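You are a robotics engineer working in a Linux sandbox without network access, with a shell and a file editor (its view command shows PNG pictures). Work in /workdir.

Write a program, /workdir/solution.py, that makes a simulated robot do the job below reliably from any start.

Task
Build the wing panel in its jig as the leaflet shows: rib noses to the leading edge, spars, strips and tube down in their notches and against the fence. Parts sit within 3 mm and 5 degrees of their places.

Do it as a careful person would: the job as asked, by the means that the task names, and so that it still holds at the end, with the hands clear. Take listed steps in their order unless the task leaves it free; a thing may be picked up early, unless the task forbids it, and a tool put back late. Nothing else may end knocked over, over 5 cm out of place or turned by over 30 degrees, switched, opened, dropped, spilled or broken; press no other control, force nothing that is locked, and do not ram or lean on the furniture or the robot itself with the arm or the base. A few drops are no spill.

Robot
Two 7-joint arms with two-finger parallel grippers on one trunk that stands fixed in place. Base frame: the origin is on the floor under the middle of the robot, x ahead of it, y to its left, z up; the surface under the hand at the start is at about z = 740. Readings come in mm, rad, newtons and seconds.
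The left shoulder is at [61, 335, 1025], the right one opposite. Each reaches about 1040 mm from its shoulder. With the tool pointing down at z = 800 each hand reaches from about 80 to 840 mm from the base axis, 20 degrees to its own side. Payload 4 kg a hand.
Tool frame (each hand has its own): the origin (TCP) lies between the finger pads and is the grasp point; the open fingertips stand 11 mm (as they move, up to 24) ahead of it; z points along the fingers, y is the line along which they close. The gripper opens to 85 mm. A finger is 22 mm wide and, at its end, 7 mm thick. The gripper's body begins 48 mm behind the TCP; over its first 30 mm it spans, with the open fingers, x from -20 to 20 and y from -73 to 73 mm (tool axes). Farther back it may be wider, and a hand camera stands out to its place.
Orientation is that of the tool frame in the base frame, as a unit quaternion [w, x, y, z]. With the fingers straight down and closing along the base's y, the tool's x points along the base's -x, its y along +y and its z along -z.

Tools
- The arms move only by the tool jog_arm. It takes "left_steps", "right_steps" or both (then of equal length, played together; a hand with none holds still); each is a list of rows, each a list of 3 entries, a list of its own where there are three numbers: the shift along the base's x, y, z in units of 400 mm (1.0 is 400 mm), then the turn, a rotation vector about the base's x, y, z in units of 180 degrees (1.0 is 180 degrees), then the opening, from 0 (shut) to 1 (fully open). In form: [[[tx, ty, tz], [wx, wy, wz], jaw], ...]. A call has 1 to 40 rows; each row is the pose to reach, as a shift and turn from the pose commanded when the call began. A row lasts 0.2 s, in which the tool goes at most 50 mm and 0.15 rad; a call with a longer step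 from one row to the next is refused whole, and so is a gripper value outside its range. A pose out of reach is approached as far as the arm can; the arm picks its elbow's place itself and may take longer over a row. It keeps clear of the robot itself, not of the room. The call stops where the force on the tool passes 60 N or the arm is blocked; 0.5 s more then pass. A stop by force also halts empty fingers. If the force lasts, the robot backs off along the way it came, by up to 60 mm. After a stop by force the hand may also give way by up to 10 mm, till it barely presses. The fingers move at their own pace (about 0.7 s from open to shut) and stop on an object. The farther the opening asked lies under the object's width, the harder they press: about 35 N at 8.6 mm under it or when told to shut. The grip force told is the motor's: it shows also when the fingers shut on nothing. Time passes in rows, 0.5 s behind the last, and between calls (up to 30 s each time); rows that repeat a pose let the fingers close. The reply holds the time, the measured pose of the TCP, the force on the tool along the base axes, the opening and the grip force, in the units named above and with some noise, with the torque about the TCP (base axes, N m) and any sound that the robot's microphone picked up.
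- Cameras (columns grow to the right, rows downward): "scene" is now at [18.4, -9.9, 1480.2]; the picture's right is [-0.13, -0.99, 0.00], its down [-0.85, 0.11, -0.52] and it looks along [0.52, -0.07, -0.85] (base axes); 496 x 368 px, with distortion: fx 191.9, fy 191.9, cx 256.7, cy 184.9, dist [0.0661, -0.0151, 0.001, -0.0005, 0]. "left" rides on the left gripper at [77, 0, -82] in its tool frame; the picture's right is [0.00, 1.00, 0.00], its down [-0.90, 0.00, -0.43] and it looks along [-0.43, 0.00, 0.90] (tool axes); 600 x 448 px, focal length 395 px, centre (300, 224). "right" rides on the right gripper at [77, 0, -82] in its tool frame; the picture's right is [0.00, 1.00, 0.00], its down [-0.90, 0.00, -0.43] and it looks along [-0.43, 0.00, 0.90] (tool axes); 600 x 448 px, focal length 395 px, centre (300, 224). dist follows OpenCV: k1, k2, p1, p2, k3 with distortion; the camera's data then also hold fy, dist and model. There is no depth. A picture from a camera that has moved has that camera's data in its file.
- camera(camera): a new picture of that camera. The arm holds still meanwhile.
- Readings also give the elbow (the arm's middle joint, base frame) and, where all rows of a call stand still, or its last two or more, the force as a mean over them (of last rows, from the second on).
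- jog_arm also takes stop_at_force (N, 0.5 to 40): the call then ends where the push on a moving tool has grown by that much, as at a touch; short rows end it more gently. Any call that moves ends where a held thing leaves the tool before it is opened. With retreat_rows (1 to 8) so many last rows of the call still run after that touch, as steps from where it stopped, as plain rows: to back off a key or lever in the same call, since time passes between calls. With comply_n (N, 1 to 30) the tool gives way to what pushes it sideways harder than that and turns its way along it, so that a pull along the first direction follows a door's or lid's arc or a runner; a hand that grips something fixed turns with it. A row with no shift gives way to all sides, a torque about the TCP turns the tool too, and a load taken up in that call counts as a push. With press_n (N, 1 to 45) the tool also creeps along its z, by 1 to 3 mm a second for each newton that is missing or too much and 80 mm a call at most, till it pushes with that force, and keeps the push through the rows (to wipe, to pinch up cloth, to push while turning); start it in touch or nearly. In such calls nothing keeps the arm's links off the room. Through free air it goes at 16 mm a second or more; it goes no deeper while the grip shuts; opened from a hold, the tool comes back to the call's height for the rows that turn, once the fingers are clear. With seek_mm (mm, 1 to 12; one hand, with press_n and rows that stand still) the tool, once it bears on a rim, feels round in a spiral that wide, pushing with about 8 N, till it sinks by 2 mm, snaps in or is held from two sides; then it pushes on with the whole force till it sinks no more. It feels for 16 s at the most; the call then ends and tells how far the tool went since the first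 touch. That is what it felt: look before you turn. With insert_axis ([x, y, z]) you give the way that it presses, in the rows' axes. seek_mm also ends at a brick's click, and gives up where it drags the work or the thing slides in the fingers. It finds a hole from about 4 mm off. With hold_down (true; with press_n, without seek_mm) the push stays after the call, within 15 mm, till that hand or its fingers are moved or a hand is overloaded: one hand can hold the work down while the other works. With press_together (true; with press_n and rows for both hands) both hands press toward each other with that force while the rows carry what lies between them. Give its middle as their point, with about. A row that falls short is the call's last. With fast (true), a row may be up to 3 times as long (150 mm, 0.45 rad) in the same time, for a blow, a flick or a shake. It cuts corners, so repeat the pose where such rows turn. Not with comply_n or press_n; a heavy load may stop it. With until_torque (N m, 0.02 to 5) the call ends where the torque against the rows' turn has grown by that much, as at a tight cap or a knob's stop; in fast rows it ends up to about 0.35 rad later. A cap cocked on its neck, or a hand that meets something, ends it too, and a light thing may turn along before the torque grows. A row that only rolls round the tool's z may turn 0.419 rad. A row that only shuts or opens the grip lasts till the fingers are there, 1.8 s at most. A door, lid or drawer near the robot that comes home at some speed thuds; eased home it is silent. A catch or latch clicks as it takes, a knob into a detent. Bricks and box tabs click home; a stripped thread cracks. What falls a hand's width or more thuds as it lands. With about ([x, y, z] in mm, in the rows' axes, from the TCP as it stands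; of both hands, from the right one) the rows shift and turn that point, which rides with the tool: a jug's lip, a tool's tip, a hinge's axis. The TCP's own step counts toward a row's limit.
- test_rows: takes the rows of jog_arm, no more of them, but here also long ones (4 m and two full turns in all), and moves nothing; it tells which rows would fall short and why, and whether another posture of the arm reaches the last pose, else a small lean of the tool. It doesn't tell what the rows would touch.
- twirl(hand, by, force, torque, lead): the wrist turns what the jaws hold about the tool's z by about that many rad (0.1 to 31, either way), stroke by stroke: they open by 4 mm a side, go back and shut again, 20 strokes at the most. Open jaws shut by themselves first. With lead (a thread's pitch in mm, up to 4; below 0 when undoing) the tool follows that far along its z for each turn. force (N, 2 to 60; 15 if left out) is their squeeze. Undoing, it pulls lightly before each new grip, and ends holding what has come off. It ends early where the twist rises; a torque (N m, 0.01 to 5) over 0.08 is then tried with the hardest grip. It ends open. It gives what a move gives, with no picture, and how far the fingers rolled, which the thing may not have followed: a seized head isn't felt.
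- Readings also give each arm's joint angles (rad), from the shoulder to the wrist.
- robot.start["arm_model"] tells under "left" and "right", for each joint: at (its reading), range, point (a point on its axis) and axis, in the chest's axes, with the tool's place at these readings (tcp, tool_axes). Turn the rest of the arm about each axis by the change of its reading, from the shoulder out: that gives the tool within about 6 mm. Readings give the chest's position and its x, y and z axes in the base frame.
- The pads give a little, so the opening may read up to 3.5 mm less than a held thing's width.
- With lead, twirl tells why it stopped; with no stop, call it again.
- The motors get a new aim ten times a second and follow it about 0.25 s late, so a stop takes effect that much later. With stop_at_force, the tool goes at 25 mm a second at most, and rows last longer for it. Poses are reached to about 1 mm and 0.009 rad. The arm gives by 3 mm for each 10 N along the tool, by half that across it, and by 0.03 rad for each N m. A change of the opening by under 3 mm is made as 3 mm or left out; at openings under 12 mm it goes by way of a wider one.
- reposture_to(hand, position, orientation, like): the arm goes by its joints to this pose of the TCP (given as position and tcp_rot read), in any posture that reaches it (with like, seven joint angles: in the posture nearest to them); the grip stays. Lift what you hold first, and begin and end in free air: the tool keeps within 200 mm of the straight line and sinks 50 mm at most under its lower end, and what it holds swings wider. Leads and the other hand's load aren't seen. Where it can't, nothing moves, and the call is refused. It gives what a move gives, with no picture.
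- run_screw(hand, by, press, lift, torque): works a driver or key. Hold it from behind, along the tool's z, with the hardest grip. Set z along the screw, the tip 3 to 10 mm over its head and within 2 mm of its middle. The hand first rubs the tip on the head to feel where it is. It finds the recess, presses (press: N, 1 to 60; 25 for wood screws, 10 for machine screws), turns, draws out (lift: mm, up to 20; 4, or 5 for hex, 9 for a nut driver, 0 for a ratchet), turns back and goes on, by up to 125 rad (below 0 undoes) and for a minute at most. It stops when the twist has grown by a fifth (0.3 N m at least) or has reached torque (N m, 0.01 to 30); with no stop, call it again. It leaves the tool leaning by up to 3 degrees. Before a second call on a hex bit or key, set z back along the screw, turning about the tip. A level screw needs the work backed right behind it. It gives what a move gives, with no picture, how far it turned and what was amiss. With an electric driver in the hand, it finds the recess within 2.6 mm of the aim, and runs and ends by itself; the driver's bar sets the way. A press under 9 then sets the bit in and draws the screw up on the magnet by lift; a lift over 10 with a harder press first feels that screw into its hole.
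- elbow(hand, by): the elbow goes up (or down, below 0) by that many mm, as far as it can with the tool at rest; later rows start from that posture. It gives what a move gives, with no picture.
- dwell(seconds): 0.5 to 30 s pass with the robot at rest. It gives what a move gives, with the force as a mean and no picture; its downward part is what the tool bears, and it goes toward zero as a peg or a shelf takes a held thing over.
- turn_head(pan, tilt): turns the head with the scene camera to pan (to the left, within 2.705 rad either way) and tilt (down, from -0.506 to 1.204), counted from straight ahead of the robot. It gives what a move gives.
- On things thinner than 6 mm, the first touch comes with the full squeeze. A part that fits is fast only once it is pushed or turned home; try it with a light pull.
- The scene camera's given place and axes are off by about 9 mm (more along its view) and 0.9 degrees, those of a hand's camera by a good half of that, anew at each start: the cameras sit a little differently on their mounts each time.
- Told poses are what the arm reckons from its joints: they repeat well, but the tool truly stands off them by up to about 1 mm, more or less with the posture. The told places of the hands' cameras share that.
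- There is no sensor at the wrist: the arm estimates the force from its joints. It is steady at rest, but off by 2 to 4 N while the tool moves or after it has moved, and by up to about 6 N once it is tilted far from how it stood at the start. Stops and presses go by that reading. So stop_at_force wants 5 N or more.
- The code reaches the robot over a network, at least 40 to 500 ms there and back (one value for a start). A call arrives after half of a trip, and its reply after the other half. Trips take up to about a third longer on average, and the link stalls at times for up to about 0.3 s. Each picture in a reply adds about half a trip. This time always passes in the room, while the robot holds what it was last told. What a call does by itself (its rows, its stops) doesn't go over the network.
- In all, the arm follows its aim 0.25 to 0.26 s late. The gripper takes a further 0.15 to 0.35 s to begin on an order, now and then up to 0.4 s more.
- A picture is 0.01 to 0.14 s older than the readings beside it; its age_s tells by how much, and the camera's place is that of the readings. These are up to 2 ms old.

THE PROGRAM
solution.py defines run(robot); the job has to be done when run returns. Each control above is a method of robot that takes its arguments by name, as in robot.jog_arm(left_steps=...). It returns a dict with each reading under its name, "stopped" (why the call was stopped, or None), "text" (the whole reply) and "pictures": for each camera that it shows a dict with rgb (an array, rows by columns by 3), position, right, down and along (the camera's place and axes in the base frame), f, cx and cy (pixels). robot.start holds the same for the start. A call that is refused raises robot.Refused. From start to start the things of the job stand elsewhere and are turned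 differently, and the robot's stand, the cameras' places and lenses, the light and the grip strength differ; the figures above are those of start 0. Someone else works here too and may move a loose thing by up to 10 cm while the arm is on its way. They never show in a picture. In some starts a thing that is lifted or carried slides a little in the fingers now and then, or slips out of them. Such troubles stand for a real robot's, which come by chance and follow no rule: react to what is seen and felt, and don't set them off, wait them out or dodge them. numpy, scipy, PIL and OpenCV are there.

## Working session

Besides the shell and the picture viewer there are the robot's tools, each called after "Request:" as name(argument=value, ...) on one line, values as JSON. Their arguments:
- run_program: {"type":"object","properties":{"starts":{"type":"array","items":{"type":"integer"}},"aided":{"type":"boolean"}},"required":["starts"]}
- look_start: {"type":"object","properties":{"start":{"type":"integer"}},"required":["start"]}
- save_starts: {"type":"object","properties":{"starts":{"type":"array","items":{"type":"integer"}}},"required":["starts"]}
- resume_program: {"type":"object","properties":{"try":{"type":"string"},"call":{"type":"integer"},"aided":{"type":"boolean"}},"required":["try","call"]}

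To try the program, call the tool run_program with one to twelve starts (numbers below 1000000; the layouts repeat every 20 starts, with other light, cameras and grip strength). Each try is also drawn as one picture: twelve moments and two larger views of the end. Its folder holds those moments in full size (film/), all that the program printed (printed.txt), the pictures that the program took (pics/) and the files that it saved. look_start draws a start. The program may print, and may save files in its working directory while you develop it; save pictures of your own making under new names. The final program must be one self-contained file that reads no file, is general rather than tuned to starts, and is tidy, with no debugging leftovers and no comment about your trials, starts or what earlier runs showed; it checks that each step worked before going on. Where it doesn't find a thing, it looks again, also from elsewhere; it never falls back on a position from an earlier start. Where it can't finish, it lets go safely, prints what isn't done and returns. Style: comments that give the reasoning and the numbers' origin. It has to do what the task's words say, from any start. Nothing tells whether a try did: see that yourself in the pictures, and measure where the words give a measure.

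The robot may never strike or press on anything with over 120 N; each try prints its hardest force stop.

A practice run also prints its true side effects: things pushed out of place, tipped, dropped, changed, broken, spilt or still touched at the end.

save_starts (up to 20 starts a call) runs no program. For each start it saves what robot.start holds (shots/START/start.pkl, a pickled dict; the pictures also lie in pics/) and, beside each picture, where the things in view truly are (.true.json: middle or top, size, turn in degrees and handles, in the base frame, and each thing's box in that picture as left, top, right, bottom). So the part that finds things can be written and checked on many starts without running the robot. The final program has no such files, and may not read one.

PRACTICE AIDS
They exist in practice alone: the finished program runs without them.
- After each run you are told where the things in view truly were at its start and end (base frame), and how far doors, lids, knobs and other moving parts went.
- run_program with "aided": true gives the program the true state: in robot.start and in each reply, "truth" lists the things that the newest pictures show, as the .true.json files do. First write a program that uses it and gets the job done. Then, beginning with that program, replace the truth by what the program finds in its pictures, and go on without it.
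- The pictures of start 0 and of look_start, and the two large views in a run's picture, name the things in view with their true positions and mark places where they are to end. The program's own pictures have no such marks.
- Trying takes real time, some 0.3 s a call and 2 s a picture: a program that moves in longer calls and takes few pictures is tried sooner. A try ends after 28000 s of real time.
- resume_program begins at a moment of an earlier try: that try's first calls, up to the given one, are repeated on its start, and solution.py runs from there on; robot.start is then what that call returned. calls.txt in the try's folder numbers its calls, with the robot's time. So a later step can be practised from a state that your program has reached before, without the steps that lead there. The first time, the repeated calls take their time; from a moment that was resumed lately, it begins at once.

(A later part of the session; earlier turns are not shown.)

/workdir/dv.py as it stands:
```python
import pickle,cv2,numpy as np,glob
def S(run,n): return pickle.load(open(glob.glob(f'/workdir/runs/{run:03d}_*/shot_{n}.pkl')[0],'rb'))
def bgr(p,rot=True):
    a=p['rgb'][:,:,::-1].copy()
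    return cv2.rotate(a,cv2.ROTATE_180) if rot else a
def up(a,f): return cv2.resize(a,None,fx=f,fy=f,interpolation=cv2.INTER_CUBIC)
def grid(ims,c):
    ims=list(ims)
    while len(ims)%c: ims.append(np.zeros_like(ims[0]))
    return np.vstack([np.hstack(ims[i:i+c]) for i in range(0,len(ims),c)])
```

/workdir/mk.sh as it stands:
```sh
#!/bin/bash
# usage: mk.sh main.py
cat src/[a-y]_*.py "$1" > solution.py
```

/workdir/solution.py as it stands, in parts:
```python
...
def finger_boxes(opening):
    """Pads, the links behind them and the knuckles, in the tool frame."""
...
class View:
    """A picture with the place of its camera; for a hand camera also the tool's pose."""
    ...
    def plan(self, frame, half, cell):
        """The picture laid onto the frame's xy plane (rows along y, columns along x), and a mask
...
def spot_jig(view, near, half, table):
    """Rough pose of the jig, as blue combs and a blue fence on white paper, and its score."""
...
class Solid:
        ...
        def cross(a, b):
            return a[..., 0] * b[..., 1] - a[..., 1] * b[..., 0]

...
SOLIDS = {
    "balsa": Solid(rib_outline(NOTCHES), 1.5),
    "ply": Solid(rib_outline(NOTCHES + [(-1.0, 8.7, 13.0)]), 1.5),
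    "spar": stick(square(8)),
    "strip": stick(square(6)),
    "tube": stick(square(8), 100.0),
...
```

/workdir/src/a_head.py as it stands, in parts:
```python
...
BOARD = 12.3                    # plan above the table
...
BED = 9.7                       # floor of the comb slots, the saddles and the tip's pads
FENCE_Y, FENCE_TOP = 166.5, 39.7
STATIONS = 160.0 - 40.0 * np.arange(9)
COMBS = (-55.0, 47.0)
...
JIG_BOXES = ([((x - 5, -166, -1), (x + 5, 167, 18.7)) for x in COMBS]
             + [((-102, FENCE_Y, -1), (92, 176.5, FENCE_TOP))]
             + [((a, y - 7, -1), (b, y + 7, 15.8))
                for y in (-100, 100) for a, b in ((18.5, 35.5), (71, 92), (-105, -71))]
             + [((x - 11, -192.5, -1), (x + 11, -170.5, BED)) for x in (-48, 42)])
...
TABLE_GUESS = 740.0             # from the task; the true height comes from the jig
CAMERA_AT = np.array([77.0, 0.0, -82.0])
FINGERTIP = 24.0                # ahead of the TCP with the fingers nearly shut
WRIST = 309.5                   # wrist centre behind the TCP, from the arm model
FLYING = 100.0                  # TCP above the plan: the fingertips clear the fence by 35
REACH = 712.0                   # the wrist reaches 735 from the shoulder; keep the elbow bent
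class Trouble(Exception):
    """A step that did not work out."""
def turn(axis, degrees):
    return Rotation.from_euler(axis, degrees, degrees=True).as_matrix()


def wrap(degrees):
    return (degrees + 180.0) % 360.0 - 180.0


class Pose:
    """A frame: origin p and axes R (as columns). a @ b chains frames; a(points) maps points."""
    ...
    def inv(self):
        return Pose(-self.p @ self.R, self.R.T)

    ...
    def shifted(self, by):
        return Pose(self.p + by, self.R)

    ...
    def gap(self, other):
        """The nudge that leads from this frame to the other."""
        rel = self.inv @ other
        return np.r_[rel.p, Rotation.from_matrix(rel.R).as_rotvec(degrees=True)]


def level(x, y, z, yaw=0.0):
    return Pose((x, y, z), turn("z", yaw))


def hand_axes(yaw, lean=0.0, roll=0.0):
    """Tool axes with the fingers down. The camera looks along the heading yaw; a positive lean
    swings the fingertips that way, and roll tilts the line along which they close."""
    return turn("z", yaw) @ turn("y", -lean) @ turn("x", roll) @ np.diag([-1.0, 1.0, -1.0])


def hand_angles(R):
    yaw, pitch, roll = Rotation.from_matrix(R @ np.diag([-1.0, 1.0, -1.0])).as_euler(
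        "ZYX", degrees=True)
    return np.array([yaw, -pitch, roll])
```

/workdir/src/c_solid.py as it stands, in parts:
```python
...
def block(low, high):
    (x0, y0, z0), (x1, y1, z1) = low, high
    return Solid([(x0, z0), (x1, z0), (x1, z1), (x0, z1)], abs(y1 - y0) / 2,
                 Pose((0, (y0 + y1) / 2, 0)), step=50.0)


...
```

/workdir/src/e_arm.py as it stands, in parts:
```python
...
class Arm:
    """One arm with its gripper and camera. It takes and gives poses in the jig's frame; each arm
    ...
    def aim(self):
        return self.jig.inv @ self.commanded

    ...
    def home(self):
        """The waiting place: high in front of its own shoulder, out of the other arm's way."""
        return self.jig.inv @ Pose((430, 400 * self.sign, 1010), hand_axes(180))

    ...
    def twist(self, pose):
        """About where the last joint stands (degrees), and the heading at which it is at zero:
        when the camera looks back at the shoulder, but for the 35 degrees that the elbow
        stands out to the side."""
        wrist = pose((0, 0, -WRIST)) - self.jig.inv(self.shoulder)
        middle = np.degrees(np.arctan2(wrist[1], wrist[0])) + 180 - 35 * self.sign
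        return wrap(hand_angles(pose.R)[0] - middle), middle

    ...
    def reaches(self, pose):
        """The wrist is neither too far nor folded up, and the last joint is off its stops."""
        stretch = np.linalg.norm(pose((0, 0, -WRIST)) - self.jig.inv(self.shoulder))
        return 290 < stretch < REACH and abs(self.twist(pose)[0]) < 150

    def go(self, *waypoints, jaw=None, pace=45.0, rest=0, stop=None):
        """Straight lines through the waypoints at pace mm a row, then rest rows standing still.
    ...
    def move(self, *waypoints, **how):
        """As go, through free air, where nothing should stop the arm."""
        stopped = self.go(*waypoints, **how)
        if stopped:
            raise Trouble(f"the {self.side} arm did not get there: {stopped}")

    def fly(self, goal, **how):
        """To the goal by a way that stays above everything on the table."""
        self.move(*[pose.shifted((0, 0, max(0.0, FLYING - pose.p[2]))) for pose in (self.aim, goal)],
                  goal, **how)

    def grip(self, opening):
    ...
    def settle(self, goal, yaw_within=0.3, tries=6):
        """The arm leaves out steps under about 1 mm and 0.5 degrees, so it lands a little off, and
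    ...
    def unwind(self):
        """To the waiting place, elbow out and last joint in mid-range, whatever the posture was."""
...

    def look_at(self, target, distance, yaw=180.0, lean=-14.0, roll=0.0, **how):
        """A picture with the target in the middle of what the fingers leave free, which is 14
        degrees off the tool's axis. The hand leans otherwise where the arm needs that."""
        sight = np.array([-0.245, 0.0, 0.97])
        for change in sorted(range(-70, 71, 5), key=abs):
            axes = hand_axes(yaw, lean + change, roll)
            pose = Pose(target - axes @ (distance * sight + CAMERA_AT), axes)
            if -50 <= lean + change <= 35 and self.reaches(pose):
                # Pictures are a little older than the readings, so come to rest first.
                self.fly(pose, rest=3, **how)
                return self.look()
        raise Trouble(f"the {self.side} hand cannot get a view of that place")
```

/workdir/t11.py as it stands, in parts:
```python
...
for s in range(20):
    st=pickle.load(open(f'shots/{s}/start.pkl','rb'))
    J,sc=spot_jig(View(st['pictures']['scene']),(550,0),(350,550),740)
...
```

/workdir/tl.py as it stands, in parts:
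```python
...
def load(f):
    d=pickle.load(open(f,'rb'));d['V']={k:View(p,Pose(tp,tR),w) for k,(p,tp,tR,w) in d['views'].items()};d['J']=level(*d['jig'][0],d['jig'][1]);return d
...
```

```bash
cd /workdir && python - <<'E'
p='/workdir/src/e_arm.py'; s=open(p).read()
i=s.index('    def look_at(')
s=s[:i]+'''    def look_at(self, target, offset, yaw=180.0, **how):
        """A picture of the target from about target + offset, the hand's heading about yaw. Out
        of reach, the hand turns about the line of sight and draws toward its waiting place."""
        distance = np.linalg.norm(offset)
        homeward = (self.home.p - target - offset) * (1, 1, 0)
        homeward *= distance / max(np.linalg.norm(homeward), 1.0)
        trials = [(step, spin) for step in np.arange(0, 1, 0.08) for spin in range(-90, 91, 15)]
        for step, spin in sorted(trials, key=lambda t: t[0] + abs(t[1]) / 150):
            way = -(offset + step * homeward)
            way /= np.linalg.norm(way)
            x, y, z = turn("z", -yaw - spin) @ way
            # The middle of what the fingers leave free lies 14 degrees off the tool's axis.
            roll = np.arcsin(np.clip(y / 0.97, -1, 1))
            lean = np.arctan2(x, -z) - np.arctan2(0.243, 0.97 * np.cos(roll))
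            axes = hand_axes(yaw + spin, np.degrees(lean), np.degrees(roll))
            pose = Pose(target - distance * way - axes @ CAMERA_AT, axes)
            if axes[2, 2] < -0.55 and pose.p[2] > FLYING and self.reaches(pose):
                # Pictures are a little older than the readings, so come to rest first.
                self.fly(pose, rest=3, **how)
                return self.look()
        raise Trouble(f"the {self.side} hand cannot get a view of that place")
'''
s=s.replace('''        """The wrist is neither too far nor folded up, and the last joint is off its stops."""
        stretch = np.linalg.norm(pose((0, 0, -WRIST)) - self.jig.inv(self.shoulder))
        return 290 < stretch < REACH and abs(self.twist(pose)[0]) < 150''','''        """The wrist is neither too far, nor folded up, nor at the trunk, and the last joint is
        off its stops."""
        wrist = self.jig(pose((0, 0, -WRIST)))
        return (290 < np.linalg.norm(wrist - self.shoulder) < REACH and np.hypot(*wrist[:2]) > 240
                and abs(self.twist(pose)[0]) < 150)''')
open(p,'w').write(s)
E
cat > src/f_parts.py <<'E'


# ---------------------------------------------------------------------------------------------
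# The leaflet's steps.
# ---------------------------------------------------------------------------------------------
class Stock:
    """Where a kind of part is laid out: the hand on that side, the middle and half size of the
    area, the height above the table, and the turns in which the parts usually lie."""

    def __init__(self, side, middle, half, rest, angles):
        self.side, self.half, self.angles = side, np.array(half, float), angles
        self.middle = np.array([*middle, rest - BOARD])


RACK = Stock("right", (-20, -380), (200, 200), 16, np.arange(-45, 46, 2))
RAILS = Stock("left", (0, 330), (190, 170), 12, np.arange(60, 121, 1))
STOCKS = {"ply": RACK, "balsa": RACK, "spar": RAILS, "strip": RAILS, "leading": RAILS,
          "trailing": RAILS,
          "tube": Stock("left", (-190, 60), (140, 330), 0, np.arange(0, 180, 3)),
          "tip": Stock("right", (-190, -160), (140, 330), 0, np.arange(0, 360, 3))}


class Part:
    """A part and how to handle it. place is its pose in the jig. The fingers may take it at any
    of the spots (x, y in its own axes), their tips coming down to toe above its underside.
    In the jig the tips have to stay above floor; if need be the part slides the rest."""

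    def __init__(self, name, kind, place, spots, toe, floor=2.0):
        self.name, self.kind, self.place = name, kind, place
        self.spots, self.toe, self.floor = spots, toe, floor
        self.solid, self.stock = SOLIDS[kind], STOCKS[kind]
        self.stick = self.solid.long == 1
        self.keyed = kind not in ("spar", "strip", "tube")          # has a front and a back
        self.width = np.ptp(self.solid.box, axis=0)[1 - self.solid.long]
        if kind == "tip":
            self.width = 27.5                                       # where it is gripped

    def doubt(self, along=0.0, across=0.0, up=0.0, pitch=0.0, yaw=0.0):
        """Freedoms for fit_solid, named as the part lies."""
        return (across, along, up, pitch, 0, yaw) if self.stick else (along, across, up, 0, pitch, yaw)

    def distance(self, a, b):
        """How far the corner that moves most lies apart in two poses."""
        return np.linalg.norm(a(self.solid.corners) - b(self.solid.corners), axis=1).max()


def leaflet():
    """The parts in the leaflet's order."""
    y = FENCE_Y - 165.0 - GAP
    bays = [(0, 20), (0, 60)]       # midway between two ribs, and near a stick's middle
    # The fence stands 5 mm from the first rib and the last rib 5 mm from the tip, too near for a
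    # finger: it stays above them. The tip is held at its rear, where that rib is lowest. The
    # finger at the lower spar thickens upward and would meet the front comb.
    return ([Part("lower spar", "spar", level(27, y, BED), bays, 1.0, floor=14.5),
             Part("rib 1", "ply", level(0, STATIONS[0], BED), [(13, 0)], 16.5, floor=FENCE_TOP + 1)]
            + [Part(f"rib {k + 1}", "ply" if k < 3 else "balsa", level(0, STATIONS[k], BED),
                    [(13, 0)], 14.0) for k in range(1, 9)]
            + [Part("leading edge", "leading", level(81.5, y, BED), bays, 2.5),
               Part("trailing edge", "trailing", level(-88, y, BED), bays, -4.0),
               Part("joiner tube", "tube", level(-1, y + 115, BED + 13), [(0, -16)], 1.2),
               Part("wing tip", "tip", level(0, -181.5, BED), [(-64, 1.2)], 3.5, floor=26.0),
               Part("top spar", "spar", level(27, y, BED + 19.7), bays, -3.0),
               Part("front strip", "strip", level(55, y, BED + 17.3), bays, -3.0),
               Part("rear strip", "strip", level(-38, y, BED + 13.3), bays, -3.0)])
E
sed -i 's/^STATIONS = /GAP = 0.6                       # left between a stick and the fence, so that it comes down freely\nSTATIONS = /' src/a_head.py
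cat > src/g_build.py <<'E'


# ---------------------------------------------------------------------------------------------
# The job.
# ---------------------------------------------------------------------------------------------
CARRY = 64.0        # a carried part's underside above the plan: 24 over the fence
HOVER = 50.0        # where it is measured: near the plan's lines, but clear of all if it has slid
FIXTURES = [(Pose(), block(*box)) for box in JIG_BOXES[:3]]


class Builder:
    def __init__(self, robot):
        self.robot = robot
        self.arms = {side: Arm(robot, side) for side in ("left", "right")}
        self.placed = []
        # Each arm's errors change a little with its posture: the jig as last seen from close by.
        self.local = {side: Pose() for side in self.arms}

    def other(self, arm):
        return self.arms["left" if arm.side == "right" else "right"]

    def park(self, arm):
        if np.linalg.norm(arm.aim.p - arm.home.p) > 20:
            arm.fly(arm.home)

    # -- Getting ready --------------------------------------------------------------------------

    def find_jig(self):
        """The jig's rough pose in the base frame, from the head's camera."""
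        for pan in (None, 0.0, 0.4, -0.4):
            if pan is not None:
                self.robot.turn_head(pan=pan, tilt=0.95)
            picture = self.robot.camera(camera="scene")["pictures"]["scene"]
            jig, score = spot_jig(View(picture), (550, 0, TABLE_GUESS + BOARD), (350, 550))
            if score > 0.6:
                return jig
        raise Trouble("the jig is not to be seen")

    def calibrate(self, arm):
        """Finds the camera's true mount and the jig's true pose, from all round."""
        views = []
        for attempt in range(3):
            # Heading, and how far the camera stands along it and above the plan.
            for yaw, ahead, up in ((180, 50, 255), (-90, -125, 190), (180, -105, 195), (90, 80, 205)):
                yaw *= arm.sign
                target = np.array([-10.0, (60 - 50 * attempt) * arm.sign, 0])
                views.append(arm.look_at(target, turn("z", yaw) @ (ahead, 0, up), yaw))
            try:
                arm.mount, jig, misfit = calibrate(views)
            except Trouble:
                continue
            if misfit < 1.5:
                arm.jig = arm.jig @ jig
                return
        raise Trouble(f"the {arm.side} camera's pictures of the jig do not agree")

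    def prepare(self):
        for arm in self.arms.values():
            arm.unwind()
        jig = self.find_jig()
        for arm in self.arms.values():
            arm.jig = jig
            self.calibrate(arm)
            self.park(arm)

    # -- Finding and taking a part --------------------------------------------------------------

    def sightings(self, arm, part):
        """Rough poses that may be such a part, each with its picture; from one place after
        another, and at last in any turn."""
        stock = part.stock
        shifts = [(0, 0), (0, 130), (0, -130), (-110, 0), (110, 0)]
        for n, shift in enumerate(shifts):
            view = arm.look_at(stock.middle + (*shift, 0), np.array([-90.0, 0, 480]))
            angles = stock.angles if n < 3 else np.arange(0, 180 * (1 + (part.kind == "tip")), 1.5)
            # The trailing edge is as pale as the leading edge, and wide enough to contain it.
            rivals = [pose.p for score, pose in spot(view, "trailing", stock.middle, stock.half,
                                                     angles, 1) if score > 0.3
                      ] if part.kind == "leading" else []
            for score, pose in spot(view, part.kind, stock.middle, stock.half, angles):
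                if score > 0.2 and all(abs(pose.inv(p)[0]) > 15 for p in rivals):
                    yield view, pose

    def examine(self, arm, part, wide, rough):
        """The exact pose, from a close look across the part, or None if it is no such part."""
        across = rough.yaw + (0 if part.stick else 90)
        yaw = min((across, across + 180),
                  key=lambda yaw: abs(arm.twist(Pose(rough.p, hand_axes(yaw)))[0]))
        close = arm.look_at(rough((0, 0, 10)), turn("z", yaw) @ (-110, 0, 235), yaw)
        turns = (0, 180) if part.keyed and part.kind != "tip" else (0,)
        fits = [fit_solid([wide, close], part.solid, rough @ level(0, 0, 0, about),
                          part.doubt(along=14, across=6, yaw=3.5)) for about in turns]
        pose, found = max(fits, key=lambda fit: fit[1][0])
        return pose if found[0] > 0.5 else None

    def locate(self, arm, part):
        for wide, rough in self.sightings(arm, part):
            pose = self.examine(arm, part, wide, rough)
            if pose is not None:
                return pose
        raise Trouble("it is not to be found")

    def choose_grip(self, arm, part, pose):
        """The part's pose (a part without front and back may count either way round), the spot,
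        and the tool's pose in the part's frame: as upright as the arm's reach allows."""
        heading = 90 if part.stick else 180
        options = [(abs(lean) + 12 * n + 20 * (hand > 0), lean, spot_, about, hand)
                   for n, spot_ in enumerate(part.spots) for lean in range(-44, 31, 2)
                   for about in ((0,) if part.keyed else (0, 180)) for hand in (0, 180)]
        toe = max(part.toe, 1.2 - BOARD - pose.p[2])
        for _, lean, spot_, about, hand in sorted(options):
            axes = hand_axes(heading + hand, lean)
            # The pad's middle, 9 mm behind its tip, is at the spot and its lowest corner at toe.
            rise = 11 * abs(axes[2, 0]) - 9 * axes[2, 2]
            grip = Pose(np.array([*spot_, toe + rise]) - (FINGERTIP - 9) * axes[:, 2], axes)
            turned = pose @ level(0, 0, 0, about)
            if all(arm.reaches(at.shifted((0, 0, up - at.p[2])) @ grip)
                   for at in (turned, part.place) for up in (at.p[2], CARRY)):
                return turned, Pose((*spot_, toe + rise)), grip
        raise Trouble("it lies out of reach")

    def pick(self, arm, part, pose):
        """Takes the part up. Returns its pose in the tool's frame and the point it is held at."""
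        pose, point, grip = self.choose_grip(arm, part, pose)
        above = (pose @ grip).shifted((0, 0, 32))
        arm.fly(above, jaw=part.width + (14 if part.kind == "tip" else 9))
        arm.settle(above)
        # A last look, as someone may have moved it since.
        pose, found = fit_solid([arm.look()], part.solid, pose,
                                part.doubt(along=0 if part.stick else 2, across=2.5, yaw=1), point.p)
        if found[0] < 0.5:
            raise Trouble("it no longer lies where it was")
        goal = pose @ grip
        arm.go(goal.shifted((0, 0, 32)))
        if arm.go(goal, pace=5, stop=10) and arm.pose.p[2] > goal.p[2] + 2:
            raise Trouble("the fingers met something on the way down")
        arm.grip(0)
        if abs(arm.width - part.width) > min(3.5, part.width / 2):
            raise Trouble(f"the fingers shut to {arm.width:.1f} mm")
        # The pads have centred the part and turned it parallel to themselves.
        held = arm.pose.inv @ pose @ point
        across = held.R[:, 1 - part.solid.long]
        square_up = Rotation.from_rotvec(np.cross(across, (0, np.sign(across[1]), 0))).as_matrix()
        held = Pose(held.p * (1, 0, 1), square_up @ held.R) @ point.inv
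        arm.move(arm.aim.shifted((0, 0, 15)), pace=5)
        arm.move(arm.aim.shifted((0, 0, CARRY - (arm.aim @ held).p[2])))
        return held, point.p

    # -- Putting it in --------------------------------------------------------------------------

    def obstacles(self):
        return FIXTURES + [(part.place, part.solid) for part in self.placed]

    def side_view(self, arm, part, height):
        """A picture of the part's place from aslant, on the side of the given arm."""
        offset = (-190.0, -200.0, 190.0) if part.stick else (-40.0, 220.0 * arm.sign, 220.0)
        target = part.place.p * (1, 1, 0) + (0, 0, height)
        return arm.look_at(target, np.array(offset), 0.0 if part.stick else 180.0)

    def fingers(self, arm):
        return [(self.local[arm.side].inv @ arm.pose, block(*box)) for box in finger_boxes(arm.width)]

    def feel_fence(self, arm, part, held):
        """Touches the fence with the stick's end, behind the ribs, and corrects held by that."""
        def at(y, z):
            return self.local[arm.side] @ level(-90, part.place.p[1] + y, z) @ held.inv

        arm.move(Pose((at(-9, CARRY).p[0], *arm.aim.p[1:]), arm.aim.R), at(-9, CARRY), pace=30)
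        arm.settle(at(-9, HOVER))
        arm.move(at(-9, 28), pace=5, stop=8)
        if not arm.go(at(9, 28), pace=0.6, stop=5):
            raise Trouble("its end did not meet the fence")
        touch = (part.place.inv @ self.local[arm.side].inv @ arm.pose @ held).p[1]
        held = held @ Pose((0, GAP - touch, 0))
        arm.move(at(-3, 28), at(-3, HOVER), pace=12)
        return held

    def measure(self, arm, part, held, point):
        """With the part hovering over its place, finds how it sits in the fingers and where the
        jig is. The hand's own camera looks along the part and cannot tell whether it has slid
        down or tipped, so the other hand looks from the side."""
        local, helper = self.local[arm.side], self.other(arm)
        arm.settle(local @ level(*part.place.p[:2], HOVER) @ held.inv, 0.15)
        side = self.side_view(helper, part, HOVER + 8)
        own = arm.look()
        covers = [(pose, solid.box) for pose, solid in self.obstacles()[len(FIXTURES):]]
        jig, share = fit_jig(own, local, covers + [(arm.pose @ held, part.solid.box)])
        if share > 0.5:
            under = part.place.p * (1, 1, 0)
            local = self.local[arm.side] = level(*jig(under), jig.yaw) @ Pose(-under)
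        pose, found = fit_solid([side], part.solid, local.inv @ arm.pose @ held,
                                part.doubt(along=0 if part.stick else 4, up=9, pitch=5), point,
                                self.obstacles() + self.fingers(arm))
        pose = local @ pose if found[0] > 0.5 else arm.pose @ held
        pose, found = fit_solid([own], part.solid, pose,
                                part.doubt(along=0 if part.stick else 3, across=2.5, yaw=1), point)
        return arm.pose.inv @ pose

    def lower(self, arm, part, held):
        """Lowers the part into its place. Returns how far above its goal it stopped."""
        local = self.local[arm.side]
        x, y, seat = part.place.p

        def at(z, aside=0.0):
            return local @ level(x + aside, y, z) @ held.inv

        tips = held.inv([(-11, 0, FINGERTIP), (11, 0, FINGERTIP)])[:, 2].min()
        goal = max(seat, part.floor - tips)
        # The two edges pass the ribs' ends a little outboard, or they would tip the ribs out.
        aside = 1.6 * np.sign(x) if part.kind in ("leading", "trailing") else 0.0
        arm.settle(at(44, aside), 0.12 if part.stick or part.kind == "tip" else 0.25)
        stopped = None
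        if aside:
            stopped = arm.go(at(17, aside), pace=3, stop=8)
            if not stopped:
                arm.move(at(16.5, aside / 8))
        if not stopped:
            arm.go(at(goal - (1.5 if goal == seat else 0)), pace=2.5, stop=8)
        return (local.inv @ arm.pose @ held).p[2] - goal

    def release(self, arm, part):
        arm.grip(part.width + 5)
        arm.move(arm.aim.shifted((0, 0, 16)), pace=4)

    def seated(self, part):
        """Looks whether the part lies in its place; returns its pose, or None."""
        arm = self.arms["right"]
        self.park(self.other(arm))
        view = self.side_view(arm, part, part.place.p[2] + 8)
        pose, found = fit_solid([view], part.solid, part.place,
                                part.doubt(along=4, up=9, pitch=3), others=self.obstacles())
        return pose, found

    def install(self, part):
        arm = self.arms[part.stock.side]
        self.park(self.other(arm))
        held, point = self.pick(arm, part, self.locate(arm, part))
        if part.stick:
            held = self.feel_fence(arm, part, held)
        else:
            arm.move(level(*part.place.p[:2], CARRY) @ held.inv, pace=30)
        for _ in range(3):
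            held = self.measure(arm, part, held, point)
            if self.lower(arm, part, held) < 2.5:
                break
            arm.move(arm.aim.shifted((0, 0, HOVER - (arm.aim @ held).p[2])), pace=5)
        self.release(arm, part)
        self.seated(part)

    def build(self):
        self.prepare()
        for part in leaflet():
            self.install(part)
            self.placed.append(part)
        for arm in self.arms.values():
            self.park(arm)


def run(robot):
    Builder(robot).build()
E
cat > dev.py <<'E'


# ---- development logging (not part of the final program) ----
import pickle, traceback, time
np.set_printoptions(precision=2,suppress=True,linewidth=200)
_f=open('log.txt','w'); _D={'views':[],'fits':[]}; _S={'part':None,'step':'','t':0,'truth':None,'b':None}
def log(*a): _f.write(' '.join(map(str,a))+'\n'); _f.flush()
_print=print
def print(*a): _print(*a); log('PRINT',*a)
_KIND={'plywood rib':'ply','balsa rib':'balsa','trailing edge':'trailing','leading edge':'leading','carbon strip':'strip','spruce spar':'spar','brass joiner tube':'tube','wing tip':'tip'}
class _Robot:
    def __init__(s,r): s._r=r; s.start=r.start; s.Refused=r.Refused; s.n=0
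    def __getattr__(s,k):
        def call(**kw):
            rep=getattr(s._r,k)(**kw); s.n+=1
            _S['t']=rep.get('time',_S['t']); T=rep.get('truth'); T=T['things'] if isinstance(T,dict) else T
            if T is not None: _S['truth']=T
            if k=='camera': _S['pic']=rep['pictures'][kw['camera']]
            if rep.get('stopped'): log('    STOP',s.n,_S['step'],str(rep['stopped'])[:70])
            for line in rep.get('text','').split('\n'):
                if 'sound' in line.lower() or 'thud' in line.lower(): log('    SOUND',s.n,line[:100])
            return rep
        return call
def _near(arm,kind,P):
    if not _S['truth']: return ''
    S=SOLIDS[kind]; W=arm.jig@P; c=W((S.box[0]+S.box[1])/2)
    t=min([t for t in _S['truth'] if _KIND.get(t['name'])==kind],key=lambda t:np.linalg.norm(t['centre']-c),default=None)
    return '' if t is None else f"T{np.round((t['centre']-c)@W.R,1)} y{wrap(t['yaw']+90-W.yaw):.0f} t{t['tilt']}"
_look=Arm.look
def look(arm):
    v=_look(arm); p=dict(_S['pic']); p['rgb']=cv2.imencode('.png',np.asarray(p['rgb']))[1]; v.n=len(_D['views']); v.arm=arm
    _D['views'].append(dict(part=_S['part'],step=_S['step'],side=arm.side,pic=p,jig=(arm.jig.p,arm.jig.R),tool=(arm.pose.p,arm.pose.R),width=arm.width,mount=arm.mount,gains=arm.gains,truth=_S['truth']))
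    return v
Arm.look=look
_fit=fit_solid
def fit_solid(views,solid,pose,doubt,pivot=(0,0,0),others=(),**kw):
    out=_fit(views,solid,pose,doubt,pivot,others,**kw); P,sh=out[:2]; kind=[k for k in SOLIDS if SOLIDS[k] is solid][0]
    _D['fits'].append(dict(part=_S['part'],step=_S['step'],views=[v.n for v in views],kind=kind,start=(pose.p,pose.R),doubt=doubt,pivot=pivot,pose=(P.p,P.R),share=sh,others=[(a.p,a.R,s.outline,s.half,s.frame.p,s.frame.R) for a,s in others]))
    log('   fit',_S['step'],[v.n for v in views],(pose@Pose(pivot)).gap(P@Pose(pivot)),sh,_near(views[-1].arm,kind,P))
    return out
_fj=fit_jig
def fit_jig(view,jig,covers=(),**kw):
    J,s=_fj(view,jig,covers,**kw)
    if covers: log('   jig',Pose().gap(J),round(s,2))
    return J,s
_cal=calibrate
def calibrate(views):
    m,j,e=_cal(views); log('cal',m,j.p,round(j.yaw,2),round(e,2)); return m,j,e
_spot=spot
def spot(view,kind,*a,**kw):
    F=_spot(view,kind,*a,**kw); log('   spot',view.n,kind,[(round(s,2),*np.round([*P.p[:2],P.yaw]).astype(int).tolist()) for s,P in F]); return F
def _wrap(name):
    f=getattr(Builder,name)
    def g(b,*a,**kw):
        old=_S['step']; _S['step']=name
        if name=='install': _S['part']=a[0].name; log(f"{_S['t']:.0f}s call {b.robot.n}",a[0].name)
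        try: r=f(b,*a,**kw)
        except Trouble as e: log('   TROUBLE',name,e); raise
        finally: _S['step']=old
        if name=='choose_grip': log('   grip',hand_angles(r[2].R),r[1].p)
        if name=='feel_fence': log('   fence',a[2].gap(r)[1].round(2))
        if name=='lower':
            arm,part,held=a[:3]; P=b.local[arm.side].inv@arm.pose@held
            log('   lower',round(r,2),part.place.gap(P),arm.reply[arm.side+'_contact_force'],arm.width)
            if DOWN_VIEW:
                _S['step']='down'; fit_solid([b.other(arm).look()],part.solid,P,part.doubt(along=4,up=9,pitch=3),others=b.obstacles()+b.fingers(arm)); _S['step']=old
        return r
    setattr(Builder,name,g)
DOWN_VIEW=True
for _n in [n for n in vars(Builder) if n[0]!='_' and n not in('other','park','obstacles','fingers','side_view','sightings','build')]: _wrap(_n)
_run=run
def run(robot):
    try: _run(_Robot(robot))
    except Exception: log(traceback.format_exc()); _print(traceback.format_exc()[-300:])
    finally:
        log('end',_S['t']); pickle.dump(_D,open('data.pkl','wb'))
E
./mk.sh dev.py && python -c "import ast;ast.parse(open('solution.py').read())" && python -m pyflakes solution.py 2>&1 | head
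```

```text
python3.13: No module named pyflakes
```

```bash
cd /workdir && cat > t18.py <<'E'
from tl import *
import json
class R: pass
def angles(self,goal,**k): self.got=goal
Arm.fly=angles; Arm.look=lambda s:s.got
for s in (4,14,5,6,15,18,2):
    st=pickle.load(open(f'shots/{s}/start.pkl','rb')); r=R(); r.start=st
    J,sc=spot_jig(View(st['pictures']['scene']),(550,0,752.3),(350,550))
    b=Builder(r)
    for a in b.arms.values(): a.jig=J
    def sh(a,P,t): 
        e=P(CAMERA_AT)-t; return f"{np.round(hand_angles(P.R)).astype(int)}e{np.round(e).astype(int)}tw{a.twist(P)[0]:.0f}".replace(' ',',').replace(',,',',').replace(',,',',')
    print(s,np.round(J.p[:2]))
    for p in leaflet():
        if p.name in('rib 1','rib 9','trailing edge','leading edge'):
            a=b.other(b.arms[p.stock.side]); print('  ',p.name,sh(a,b.side_view(a,p,58),p.place.p*(1,1,0)),sh(b.arms['right'],b.side_view(b.arms['right'],p,18),p.place.p*(1,1,0)))
E
python t18.py
```

```text
4 [454.  32.]
   rib 1 [180,-30,46]e[-40,220,278]tw-14 [150,0,-44]e[,-40,-220,238]tw-110
   rib 9 [-150,0,44]e[-40,220,278]tw100 [180,-30,-50]e[,-31,-232,227]tw6
   leading edge [,0,27,38]e[-190,-200,248]tw139 [,0,27,38]e[-190,-200,208]tw139
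   trailing edge [60,43,15]e[,-65,-280,230]tw-149 [60,44,19]e[,-45,-287,185]tw-148
14 [ 490. -112.]
   rib 1 [165,-42,42]e[-40,220,278]tw-5 [135,13,-37]e[,-40,-220,238]tw-98
   rib 9 [180,-30,46]e[-40,220,278]tw77 [180,-30,-46]e[,-40,-220,238]tw19
   leading edge [-30,-5,56]e[-190,-200,248]tw148 [-30,-5,56]e[-190,-200,208]tw148
   trailing edge [45,38,15]e[-121,-241,257]tw-140 [45,38,15]e[-121,-241,217]tw-140
5 [506.  96.]
   rib 1 [180,-30,46]e[-40,220,278]tw-14 [180,-30,-46]e[,-40,-220,238]tw-73
   rib 9 [165,-42,42]e[-40,220,278]tw18 [180,-30,-46]e[,-40,-220,238]tw-12
   leading edge [,0,27,38]e[-190,-200,248]tw129 [,0,27,38]e[-190,-200,208]tw129
   trailing edge [,0,11,54]e[-118,-262,230]tw148 [,0,11,54]e[-118,-262,190]tw148
6 [ 650. -100.]
   rib 1 [180,-30,46]e[-40,220,278]tw20 [180,-30,-46]e[,-40,-220,238]tw-37
   rib 9 [180,-30,46]e[-40,220,278]tw63 [180,-30,-46]e[,-40,-220,238]tw3
   leading edge [-15,14,48]e[-190,-200,248]tw146 [-15,14,48]e[-190,-200,208]tw146
   trailing edge [-30,-5,56]e[-190,-200,248]tw145 [-30,-5,56]e[-190,-200,208]tw145
15 [682.   8.]
   rib 1 [180,-30,46]e[-40,220,278]tw9 [180,-30,-46]e[,-40,-220,238]tw-50
   rib 9 [180,-30,46]e[-40,220,278]tw48 [180,-30,-46]e[,-40,-220,238]tw-10
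   leading edge [,0,27,38]e[-190,-200,248]tw145 [,0,27,38]e[-190,-200,208]tw145
   trailing edge [,0,27,38]e[-190,-200,248]tw144 [,0,27,38]e[-190,-200,208]tw144
18 [658.  64.]
   rib 1 [180,-30,46]e[-40,220,278]tw2 [180,-30,-46]e[,-40,-220,238]tw-58
   rib 9 [180,-30,46]e[-40,220,278]tw41 [180,-30,-46]e[,-40,-220,238]tw-16
   leading edge [,0,27,38]e[-190,-200,248]tw138 [,0,27,38]e[-190,-200,208]tw138
   trailing edge [,0,27,38]e[-190,-200,248]tw134 [,0,27,38]e[-190,-200,208]tw134
2 [618.  84.]
   rib 1 [180,-30,46]e[-40,220,278]tw-3 [180,-30,-46]e[,-40,-220,238]tw-63
   rib 9 [180,-30,46]e[-40,220,278]tw39 [180,-30,-46]e[,-40,-220,238]tw-16
   leading edge [,0,27,38]e[-190,-200,248]tw135 [,0,27,38]e[-190,-200,208]tw135
   trailing edge [,0,27,38]e[-190,-200,248]tw128 [,0,27,38]e[-190,-200,208]tw128
```

```bash
cd /workdir && python - <<'E'
p='/workdir/src/e_arm.py'; s=open(p).read()
s=s.replace('''    def fly(self, goal, **how):
        """To the goal by a way that stays above everything on the table."""
        self.move(*[pose.shifted((0, 0, max(0.0, FLYING - pose.p[2]))) for pose in (self.aim, goal)],
                  goal, **how)
''','''    def fly(self, goal, exact=True, **how):
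        """To the goal by a way that stays above everything on the table."""
        high = [pose.shifted((0, 0, max(0.0, FLYING - pose.p[2]))) for pose in (self.aim, goal)]
        stopped = self.go(*high, goal, **how)
        if stopped and (exact or self.reply["stopped"]):
            raise Trouble(f"the {self.side} arm did not get there: {stopped}")
''')
s=s.replace("self.fly(pose, rest=3, **how)","self.fly(pose, exact=False, rest=3)").replace("def look_at(self, target, offset, yaw=180.0, **how):","def look_at(self, target, offset, yaw=180.0):")
open(p,'w').write(s)
p='/workdir/dev.py'; s=open(p).read()
s=s.replace("    _D['views'].append(","    j7=np.degrees(arm.reply[arm.side+'_joint angles'][6]); miss=np.abs(arm.pose.gap(arm.aim)).max()\n    if abs(j7)>160 or miss>2: log('   j7',round(j7),round(arm.twist(arm.pose)[0]),hand_angles(arm.pose.R),miss)\n    _D['views'].append(")
open(p,'w').write(s)
E
./mk.sh dev.py
```

```text
(no output)
```

Request:
run_program(starts=[4,6], aided=true)

```text
start 4: the program ran to its end; ended at 235 s after 94 calls; force stops 0; side effects: wp rib1 is still touched; picture: runs/014_start4/film.png
truly, at the start (base frame, mm): plywood rib middle [444.0, -399.0, 769.0], turned -76.0 degrees; plywood rib middle [411.0, -265.0, 769.0], turned -76.0 degrees; plywood rib middle [428.0, -332.0, 769.0], turned -76.0 degrees; balsa rib middle [406.0, -243.0, 769.0], turned -76.0 degrees; balsa rib middle [417.0, -287.0, 769.0], turned -76.0 degrees; balsa rib middle [422.0, -310.0, 769.0], turned -76.0 degrees; balsa rib middle [433.0, -354.0, 769.0], turned -76.0 degrees; balsa rib middle [438.0, -377.0, 769.0], turned -76.0 degrees; balsa rib middle [449.0, -421.0, 769.0], turned -76.0 degrees; trailing edge middle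 [402.0, 418.0, 756.0], turned 1.0 degrees; leading edge middle [403.0, 376.0, 759.0], turned 1.0 degrees; carbon strip middle [404.0, 344.0, 755.0], turned 1.0 degrees; spruce spar middle [404.0, 315.0, 756.0], turned 1.0 degrees; carbon strip middle [405.0, 286.0, 755.0], turned 1.0 degrees; spruce spar middle [405.0, 257.0, 756.0], turned 1.0 degrees; brass joiner tube middle [288.0, 131.0, 744.0], turned 15.0 degrees
truly, at the end (base frame, mm): plywood rib middle [457.0, 205.0, 775.0], turned -90.0 degrees; plywood rib middle [445.0, 70.0, 829.0], turned -86.0 degrees; plywood rib middle [428.0, -332.0, 769.0], turned -76.0 degrees; balsa rib middle [406.0, -243.0, 769.0], turned -76.0 degrees; balsa rib middle [417.0, -287.0, 769.0], turned -76.0 degrees; balsa rib middle [422.0, -310.0, 769.0], turned -76.0 degrees; balsa rib middle [433.0, -354.0, 769.0], turned -76.0 degrees; balsa rib middle [438.0, -377.0, 769.0], turned -76.0 degrees; balsa rib middle [449.0, -421.0, 769.0], turned -76.0 degrees; trailing edge middle [402.0, 418.0, 756.0], turned 1.0 degrees; leading edge middle [403.0, 376.0, 759.0], turned 1.0 degrees; carbon strip middle [404.0, 344.0, 755.0], turned 1.0 degrees; spruce spar middle [404.0, 315.0, 756.0], turned 1.0 degrees; carbon strip middle [405.0, 286.0, 755.0], turned 1.0 degrees; spruce spar middle [483.0, 46.0, 766.0], turned -90.0 degrees; brass joiner tube middle [288.0, 131.0, 744.0], turned 15.0 degrees
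ve(level(*part.place.p[:2], CARRY) @ held.inv, pace=30)
    ~~~~~~~~^^^^^^^^^^^^^^^^^^^^^^^^^^^^^^^^^^^^^^^^^^^^^^^^^^^^^
  File "solution.py", line 724, in move
    raise Trouble(f"the {self.side} arm did not get there: {stopped}")
<run_path>.Trouble: the right arm did not get there: it fell short

start 6: the program ran to its end; ended at 604 s after 308 calls; force stops 0; side effects: wp lead is still touched; picture: runs/014_start6/film.png
truly, at the start (base frame, mm): plywood rib middle [663.0, -550.0, 769.0], turned -117.0 degrees; plywood rib middle [726.0, -427.0, 769.0], turned -117.0 degrees; plywood rib middle [694.0, -489.0, 769.0], turned -117.0 degrees; balsa rib middle [737.0, -407.0, 769.0], turned -117.0 degrees; balsa rib middle [716.0, -448.0, 769.0], turned -117.0 degrees; balsa rib middle [705.0, -468.0, 769.0], turned -117.0 degrees; balsa rib middle [684.0, -509.0, 769.0], turned -117.0 degrees; balsa rib middle [673.0, -530.0, 769.0], turned -117.0 degrees; balsa rib middle [652.0, -570.0, 769.0], turned -117.0 degrees; trailing edge middle [627.0, 304.0, 756.0], turned -1.0 degrees; leading edge middle [626.0, 262.0, 759.0], turned -1.0 degrees; carbon strip middle [626.0, 230.0, 755.0], turned -1.0 degrees; spruce spar middle [625.0, 201.0, 756.0], turned -1.0 degrees; carbon strip middle [625.0, 172.0, 755.0], turned -1.0 degrees; spruce spar middle [625.0, 143.0, 756.0], turned -1.0 degrees; brass joiner tube middle [485.0, -60.0, 744.0], turned 118.0 degrees
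truly, at the end (base frame, mm): balsa rib middle [656.0, -265.0, 775.0], turned -90.0 degrees; balsa rib middle [656.0, -105.0, 775.0], turned -90.0 degrees; balsa rib middle [656.0, -225.0, 775.0], turned -90.0 degrees; balsa rib middle [656.0, -185.0, 775.0], turned -90.0 degrees; balsa rib middle [656.0, -145.0, 775.0], turned -90.0 degrees; trailing edge middle [627.0, 304.0, 756.0], turned -1.0 degrees; leading edge middle [568.0, -62.0, 788.0], turned -90.0 degrees; carbon strip middle [626.0, 230.0, 755.0], turned -1.0 degrees; spruce spar middle [625.0, 201.0, 756.0], turned -1.0 degrees; carbon strip middle [625.0, 172.0, 755.0], turned -1.0 degrees; spruce spar middle [683.0, -104.0, 766.0], turned -90.0 degrees; brass joiner tube middle [485.0, -60.0, 744.0], turned 118.0 degrees; wing tip middle [473.0, -313.0, 746.0], turned 24.0 degrees; stick rest middle [626.0, 226.0, 746.0], turned -91.0 degrees; finned cylinder middle [495.0, -647.0, 755.0], turned 6.0 degrees; leaflet middle [945.0, -158.0, 873.0], turned -96.0 degrees
ne 1089, in install
    held = self.feel_fence(arm, part, held)
  File "solution.py", line 1169, in g
    try: r=f(b,*a,**kw)
           ~^^^^^^^^^^^
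  File "solution.py", line 1022, in feel_fence
    raise Trouble("its end did not meet the fence")
<run_path>.Trouble: its end did not meet the fence
```

```bash
cd /workdir && head -42 runs/014_start4/log.txt | cut -c1-150; echo; tail -n +3 runs/014_start6/log.txt | grep -v "^ *\(File\|~\|\^\)" | cut -c1-150 | awk '/rib 4$/,/rib 9$/{next}1' | head -75; wc -l solution.py
```

```text
cal [ 5.66  1.84 -4.67  0.38  0.32  0.22] [ 2.93 13.58 -0.26] 0.08 0.48
cal [-0.62  1.89  5.77 -0.05  0.31  0.38] [ 1.93 13.06  0.04] 0.14 0.36
74s call 21 lower spar
   spot 8 spar [(0.54, -50, 212, 91), (0.53, -50, 270, 91), (0.12, 122, 212, 88)]
   fit examine [8, 9] [-0.32  0.32  0.    0.    0.    0.13] [0.78 0.62] T[-0.2  1.3  0.3] y-0 t0
   grip [90. -0.  0.] [ 0. 20. 10.]
   fit pick [10] [ 0.39  0.    0.    0.    0.   -0.  ] [1. 0.] T[-0.5  1.3  0.3] y-0 t0
    STOP 39 feel_fence stopped in row 21 (left hand): the force on the tool changed by as muc
   fence 1.78
   jig [-0.26  0.04 -0.3  -0.03  0.08 -0.  ] 1.0
   fit measure [11] [-0.   -0.    0.85 -0.11 -0.   -0.  ] [0.96 0.17] T[ 0.7 -0.5 -0.5] y-0 t0
   fit measure [12] [ 0.92 -0.    0.    0.    0.    0.03] [0.84 0.  ] T[-1.  -1.1  0.1] y-0 t0
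   lower 0.09 [ 0.19  0.42  5.01 -0.04 -0.16  0.11] [-0.3, 2.4, -1.2] 8.0
   fit down [13] [-0.   -0.24 -1.04  0.05 -0.    0.  ] [0.82 0.67] T[-0.1 -0.2 -0. ] y-0 t0
   fit seated [14] [ 0.    0.08 -0.11  0.01  0.    0.  ] [0.95 0.83] T[ 0.1 -0.1  0.1] y-0 t0
139s call 52 rib 1
   spot 15 ply [(0.53, -14, -442, 13), (0.46, -50, -312, 13), (0.37, -36, -378, 13)]
   fit examine [15, 16] [ 0.44 -2.43  0.    0.    0.    0.7 ] [0.83 0.72] T[ 0.1  0.2 -0.8] y0 t0
   fit examine [15, 16] [1.51 2.61 0.   0.   0.   0.64] [0.44 0.35] T[-2.  -0.4 -0.8] y-180 t0
   grip [180.  -0.   0.] [13.   0.  25.5]
   fit pick [17] [ 0.01 -0.18  0.    0.    0.   -0.03] [0.92 0.86] T[ 0.1  0.4 -0.8] y0 t0
   jig [ 0.64 -0.1   0.07  0.06 -0.    0.03] 0.96
   fit measure [18] [ 0.84  0.    0.39  0.    0.25 -0.  ] [0.59 0.82] T[-1.2 -0.3  0.4] y0 t0
   fit measure [19] [-0.65  0.12 -0.   -0.   -0.    0.34] [0.95 0.85] T[ 0.1  0.3 -0.2] y-0 t0
   lower -0.2 [ 0.4   0.09 14.4   0.    0.24  0.17] [-0.9, 1.6, 1.3] 2.7
   fit down [20] [ 0.19  0.   -0.36  0.   -0.19 -0.  ] [0.59 0.84] T[-1.3 -0.7  0.5] y-0 t0
   j7 -175 -92 [164.99 -15.26 -47.1 ] 0.18009470514496684
   fit seated [21] [ 0.84  0.   -0.39  0.   -0.02  0.  ] [0.56 0.83] T[ 0.6 -0.1 -0.4] y-0 t0
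202s call 81 rib 2
   spot 22 ply [(0.45, -50, -312, 13), (0.29, -36, -378, 13), (0.03, -130, -334, 17)]
   fit examine [22, 23] [4.82 0.95 0.   0.   0.   0.73] [0.76 0.71] T[-0.1  0.1 -0.8] y0 t0
   fit examine [22, 23] [-2.85 -0.73  0.    0.    0.    0.8 ] [0.48 0.3 ] T[-1.8 -0.3 -0.8] y-180 t0
   grip [180.  -0.   0.] [13.  0. 23.]
   fit pick [24] [ 0.11 -0.11  0.    0.    0.   -0.01] [0.86 0.89] T[-0.3  0.2 -0.8] y0 t0
   TROUBLE install the right arm did not get there: it fell short
Traceback (most recent call last):
  File "solution.py", line 1185, in run
    try: _run(_Robot(robot))
         ~~~~^^^^^^^^^^^^^^^
  File "solution.py", line 1110, in run
    Builder(robot).build()
    ~~~~~~~~~~~~~~~~~~~~^^

68s call 21 lower spar
   spot 8 spar [(0.49, -30, 248, 89), (0.48, -30, 306, 89), (0.14, 142, 242, 86)]
   fit examine [8, 9] [-0.47  1.35  0.    0.    0.    0.28] [0.79 0.75] T[1.1 1.  0.5] y-0 t0
   grip [ 90. -18.  -0.] [ 0.   20.   12.96]
   fit pick [10] [ 0.26 -0.    0.    0.    0.    0.02] [1. 0.] T[0.8 1.  0.5] y-0 t0
    STOP 38 feel_fence stopped in row 18 (left hand): the force on the tool changed by as muc
   fence 1.11
   jig [-0.08 -0.33  0.19 -0.07 -0.05 -0.  ] 1.0
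   fit measure [11] [ 0.    0.   -0.77 -0.33 -0.   -0.  ] [0.83 0.17] T[0.5 0.1 0.9] y-0 t0
   fit measure [12] [ 0.87  0.   -0.   -0.    0.    0.14] [0.96 0.  ] T[-1.5  0.5  1.4] y-0 t0
   lower -0.51 [-0.08  0.11  2.1   0.23  0.24  0.09] [-1.1, -0.3, 0.2] 7.9
   fit down [13] [ 0.   -1.37 -1.08  0.21 -0.   -0.  ] [0.91 0.83] T[-0.3  1.9  1.8] y-0 t0
   fit seated [14] [ 0.   -1.   -1.75 -0.24  0.    0.  ] [0.94 0.58] T[-0.3  1.5  1.6] y0 t0
127s call 53 rib 1
   spot 15 ply [(0.46, 32, -382, -27), (0.44, 66, -322, -25), (0.22, 4, -444, -27)]
   fit examine [15, 16] [ 5.48  1.41  0.    0.    0.   -0.42] [0.75 0.66] T[ 0.4 -0.1 -1. ] y0 t0
   fit examine [15, 16] [-3.52 -1.2   0.    0.    0.   -0.38] [0.43 0.35] T[-2.4 -0.1 -1. ] y-180 t0
   grip [180.  -6.   0.] [13.   0.  26.6]
   fit pick [17] [ 1.18 -0.26  0.    0.    0.    0.02] [0.84 0.87] T[-0.7  0.2 -1. ] y0 t0
   jig [-0.62 -0.33 -0.2  -0.18  0.02 -0.02] 1.0
   fit measure [18] [-0.6   0.    0.41  0.    0.39 -0.  ] [0.52 0.6 ] T[-1.2 -0.  -1.2] y-0 t0
   fit measure [19] [ 0.18  0.1   0.    0.   -0.    0.03] [0.91 0.84] T[ 0.2  0.1 -1.2] y-0 t0
   lower -0.25 [-0.35  0.52 14.33 -0.23  0.03  0.06] [1.0, -1.3, -0.7] 3.2
   fit down [20] [-0.29 -0.   -1.22  0.    0.03 -0.  ] [0.59 0.62] T[-0.8  0.   0.6] y-0 t0
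   fit seated [21] [-0.15  0.   -0.95  0.    0.2   0.  ] [0.48 0.82] T[-0.3  0.5 -0. ] y0 t0
178s call 79 rib 2
   spot 22 ply [(0.48, 68, -324, -27), (0.17, 140, -362, -31), (0.15, 4, -444, -27)]
   fit examine [22, 23] [-0.13  1.87  0.    0.    0.   -0.37] [0.79 0.56] T[ 0.6  1.2 -1. ] y0 t0
   fit examine [22, 23] [-0.25 -1.73  0.    0.    0.   -0.46] [0.48 0.3 ] T[-0.3 -1.3 -1. ] y-180 t0
   grip [180.  -2.   0.] [13.    0.   23.38]
   fit pick [24] [ 1.39  0.08  0.    0.    0.   -0.02] [0.9  0.84] T[-0.8  1.1 -1. ] y0 t0
   jig [-0.52 -0.3  -0.26 -0.17  0.04 -0.05] 0.98
   fit measure [25] [-0.71 -0.    0.99  0.    0.17 -0.  ] [0.51 0.56] T[-1.4  0.5 -0.9] y-0 t0
   fit measure [26] [ 0.53  0.29  0.    0.    0.   -0.12] [0.75 0.74] T[-0.5  0.3 -1. ] y0 t0
   lower 1.46 [ 0.64  0.5   1.46 -0.11 -0.18 -0.05] [-2.1, 0.5, 4.3] 2.9
   fit down [27] [-0.59 -0.    0.2  -0.    0.18 -0.  ] [0.41 0.58] T[-1.5  0.1 -1.9] y0 t0
   fit seated [28] [ 0.77  0.   -0.92  0.   -0.29  0.  ] [0.53 0.82] T[-1.1  0.5 -0. ] y0 t0
228s call 107 rib 3
   spot 29 ply [(0.16, 4, -444, -27), (0.0, -216, -326, -39), (0.0, -212, -310, -41)]
   spot 30 ply [(0.55, 4, -442, -29), (0.08, 80, -480, -23), (0.02, -66, -400, -35)]
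   fit examine [30, 31] [ 2.59 -1.67  0.    0.    0.    1.64] [0.81 0.63] T[ 1.2  0.8 -1. ] y0 t0
   fit examine [30, 31] [-0.7   1.97  0.    0.    0.    1.6 ] [0.47 0.39] T[-3.1 -1.1 -1. ] y-180 t0
   grip [180.  -0.   0.] [13.  0. 23.]
   fit pick [32] [ 1.42  0.25  0.    0.    0.   -0.03] [0.93 0.83] T[-0.2  0.6 -1. ] y0 t0
   jig [-0.51 -0.22 -0.29 -0.07  0.09 -0.05] 0.94
   fit measure [33] [-1.06 -0.    1.68  0.    0.26 -0.  ] [0.53 0.54] T[-1.3  0.5 -1.6] y-0 t0
   fit measure [34] [ 1.48  0.05  0.    0.    0.   -0.09] [0.57 0.74] T[-1.3  0.5 -1.9] y0 t0
   lower 1.91 [ 0.14 -0.06  1.91  0.11  0.21 -0.12] [-1.5, 0.1, 4.4] 2.9
   fit down [35] [-1.14  0.   -0.65 -0.   -0.29  0.  ] [0.39 0.56] T[-1.4  0.7 -1.5] y0 t0
   fit seated [36] [-0.36  0.   -1.2   0.   -0.07  0.  ] [0.49 0.73] T[-1.   0.5  0.2] y0 t0
   spot 72 balsa [(0.37, 56, -342, -27), (0.14, -190, -478, 13), (0.13, -16, -468, -29)]
   fit examine [72, 73] [ 2.16  0.42  0.    0.    0.   -0.29] [0.86 0.44] T[ 1.5  0.9 -1. ] y0 t0
   fit examine [72, 73] [ 0.25 -0.24  0.    0.    0.   -0.43] [0.44 0.34] T[-3.9 -1.1 -1. ] y-180 t0
   grip [180.  -0.   0.] [13.  0. 23.]
   fit pick [74] [ 1.65 -0.05  0.    0.    0.   -0.04] [0.95 0.93] T[-0.2  0.9 -1. ] y0 t0
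   jig [-0.13 -0.15 -0.4   0.06  0.1  -0.05] 0.97
   fit measure [75] [-0.42  0.   -0.3   0.    0.29  0.  ] [0.73 0.77] T[-1.9  1.1  0.4] y0 t0
   fit measure [76] [-0.13  0.52 -0.    0.   -0.    0.22] [0.91 0.82] T[-0.3  0.7  0.3] y-0 t0
   lower 0.25 [ 0.5   0.35  0.25 -0.23 -0.08  0.18] [-1.3, 0.6, 2.6] 2.9
   fit down [77] [-0.11  0.    1.15 -0.   -0.22 -0.  ] [0.62 0.59] T[-1.8  0.2 -1.7] y-0 t0
   fit seated [78] [-0.22  0.   -1.04  0.   -0.05  0.  ] [0.79 0.73] T[-0.   0.5  0.1] y0 t0
557s call 289 leading edge
   spot 79 trailing [(0.57, -28, 408, 89)]
   spot 79 leading [(0.46, 2, 366, 90), (0.37, -30, 406, 88), (0.13, 114, 414, 98)]
   fit examine [79, 80] [ 0.1  -1.13  0.    0.    0.   -0.7 ] [0.67 0.07] T[ 1.1 34.5  0.5] y-0 t0
   fit examine [79, 80] [ 2.22  4.89  0.    0.    0.   -1.65] [0.23 0.1 ] T[ -2.7 -38.3   0.5] y-179 t0
   grip [ 90. -40.  -0.] [ 0.   20.   16.47]
   fit pick [81] [ 0.36  0.    0.    0.    0.   -0.03] [0.95 0.  ] T[ 0.7 34.5  0.5] y-0 t0
   TROUBLE feel_fence its end did not meet the fence
   TROUBLE install its end did not meet the fence
Traceback (most recent call last):
1188 solution.py
```

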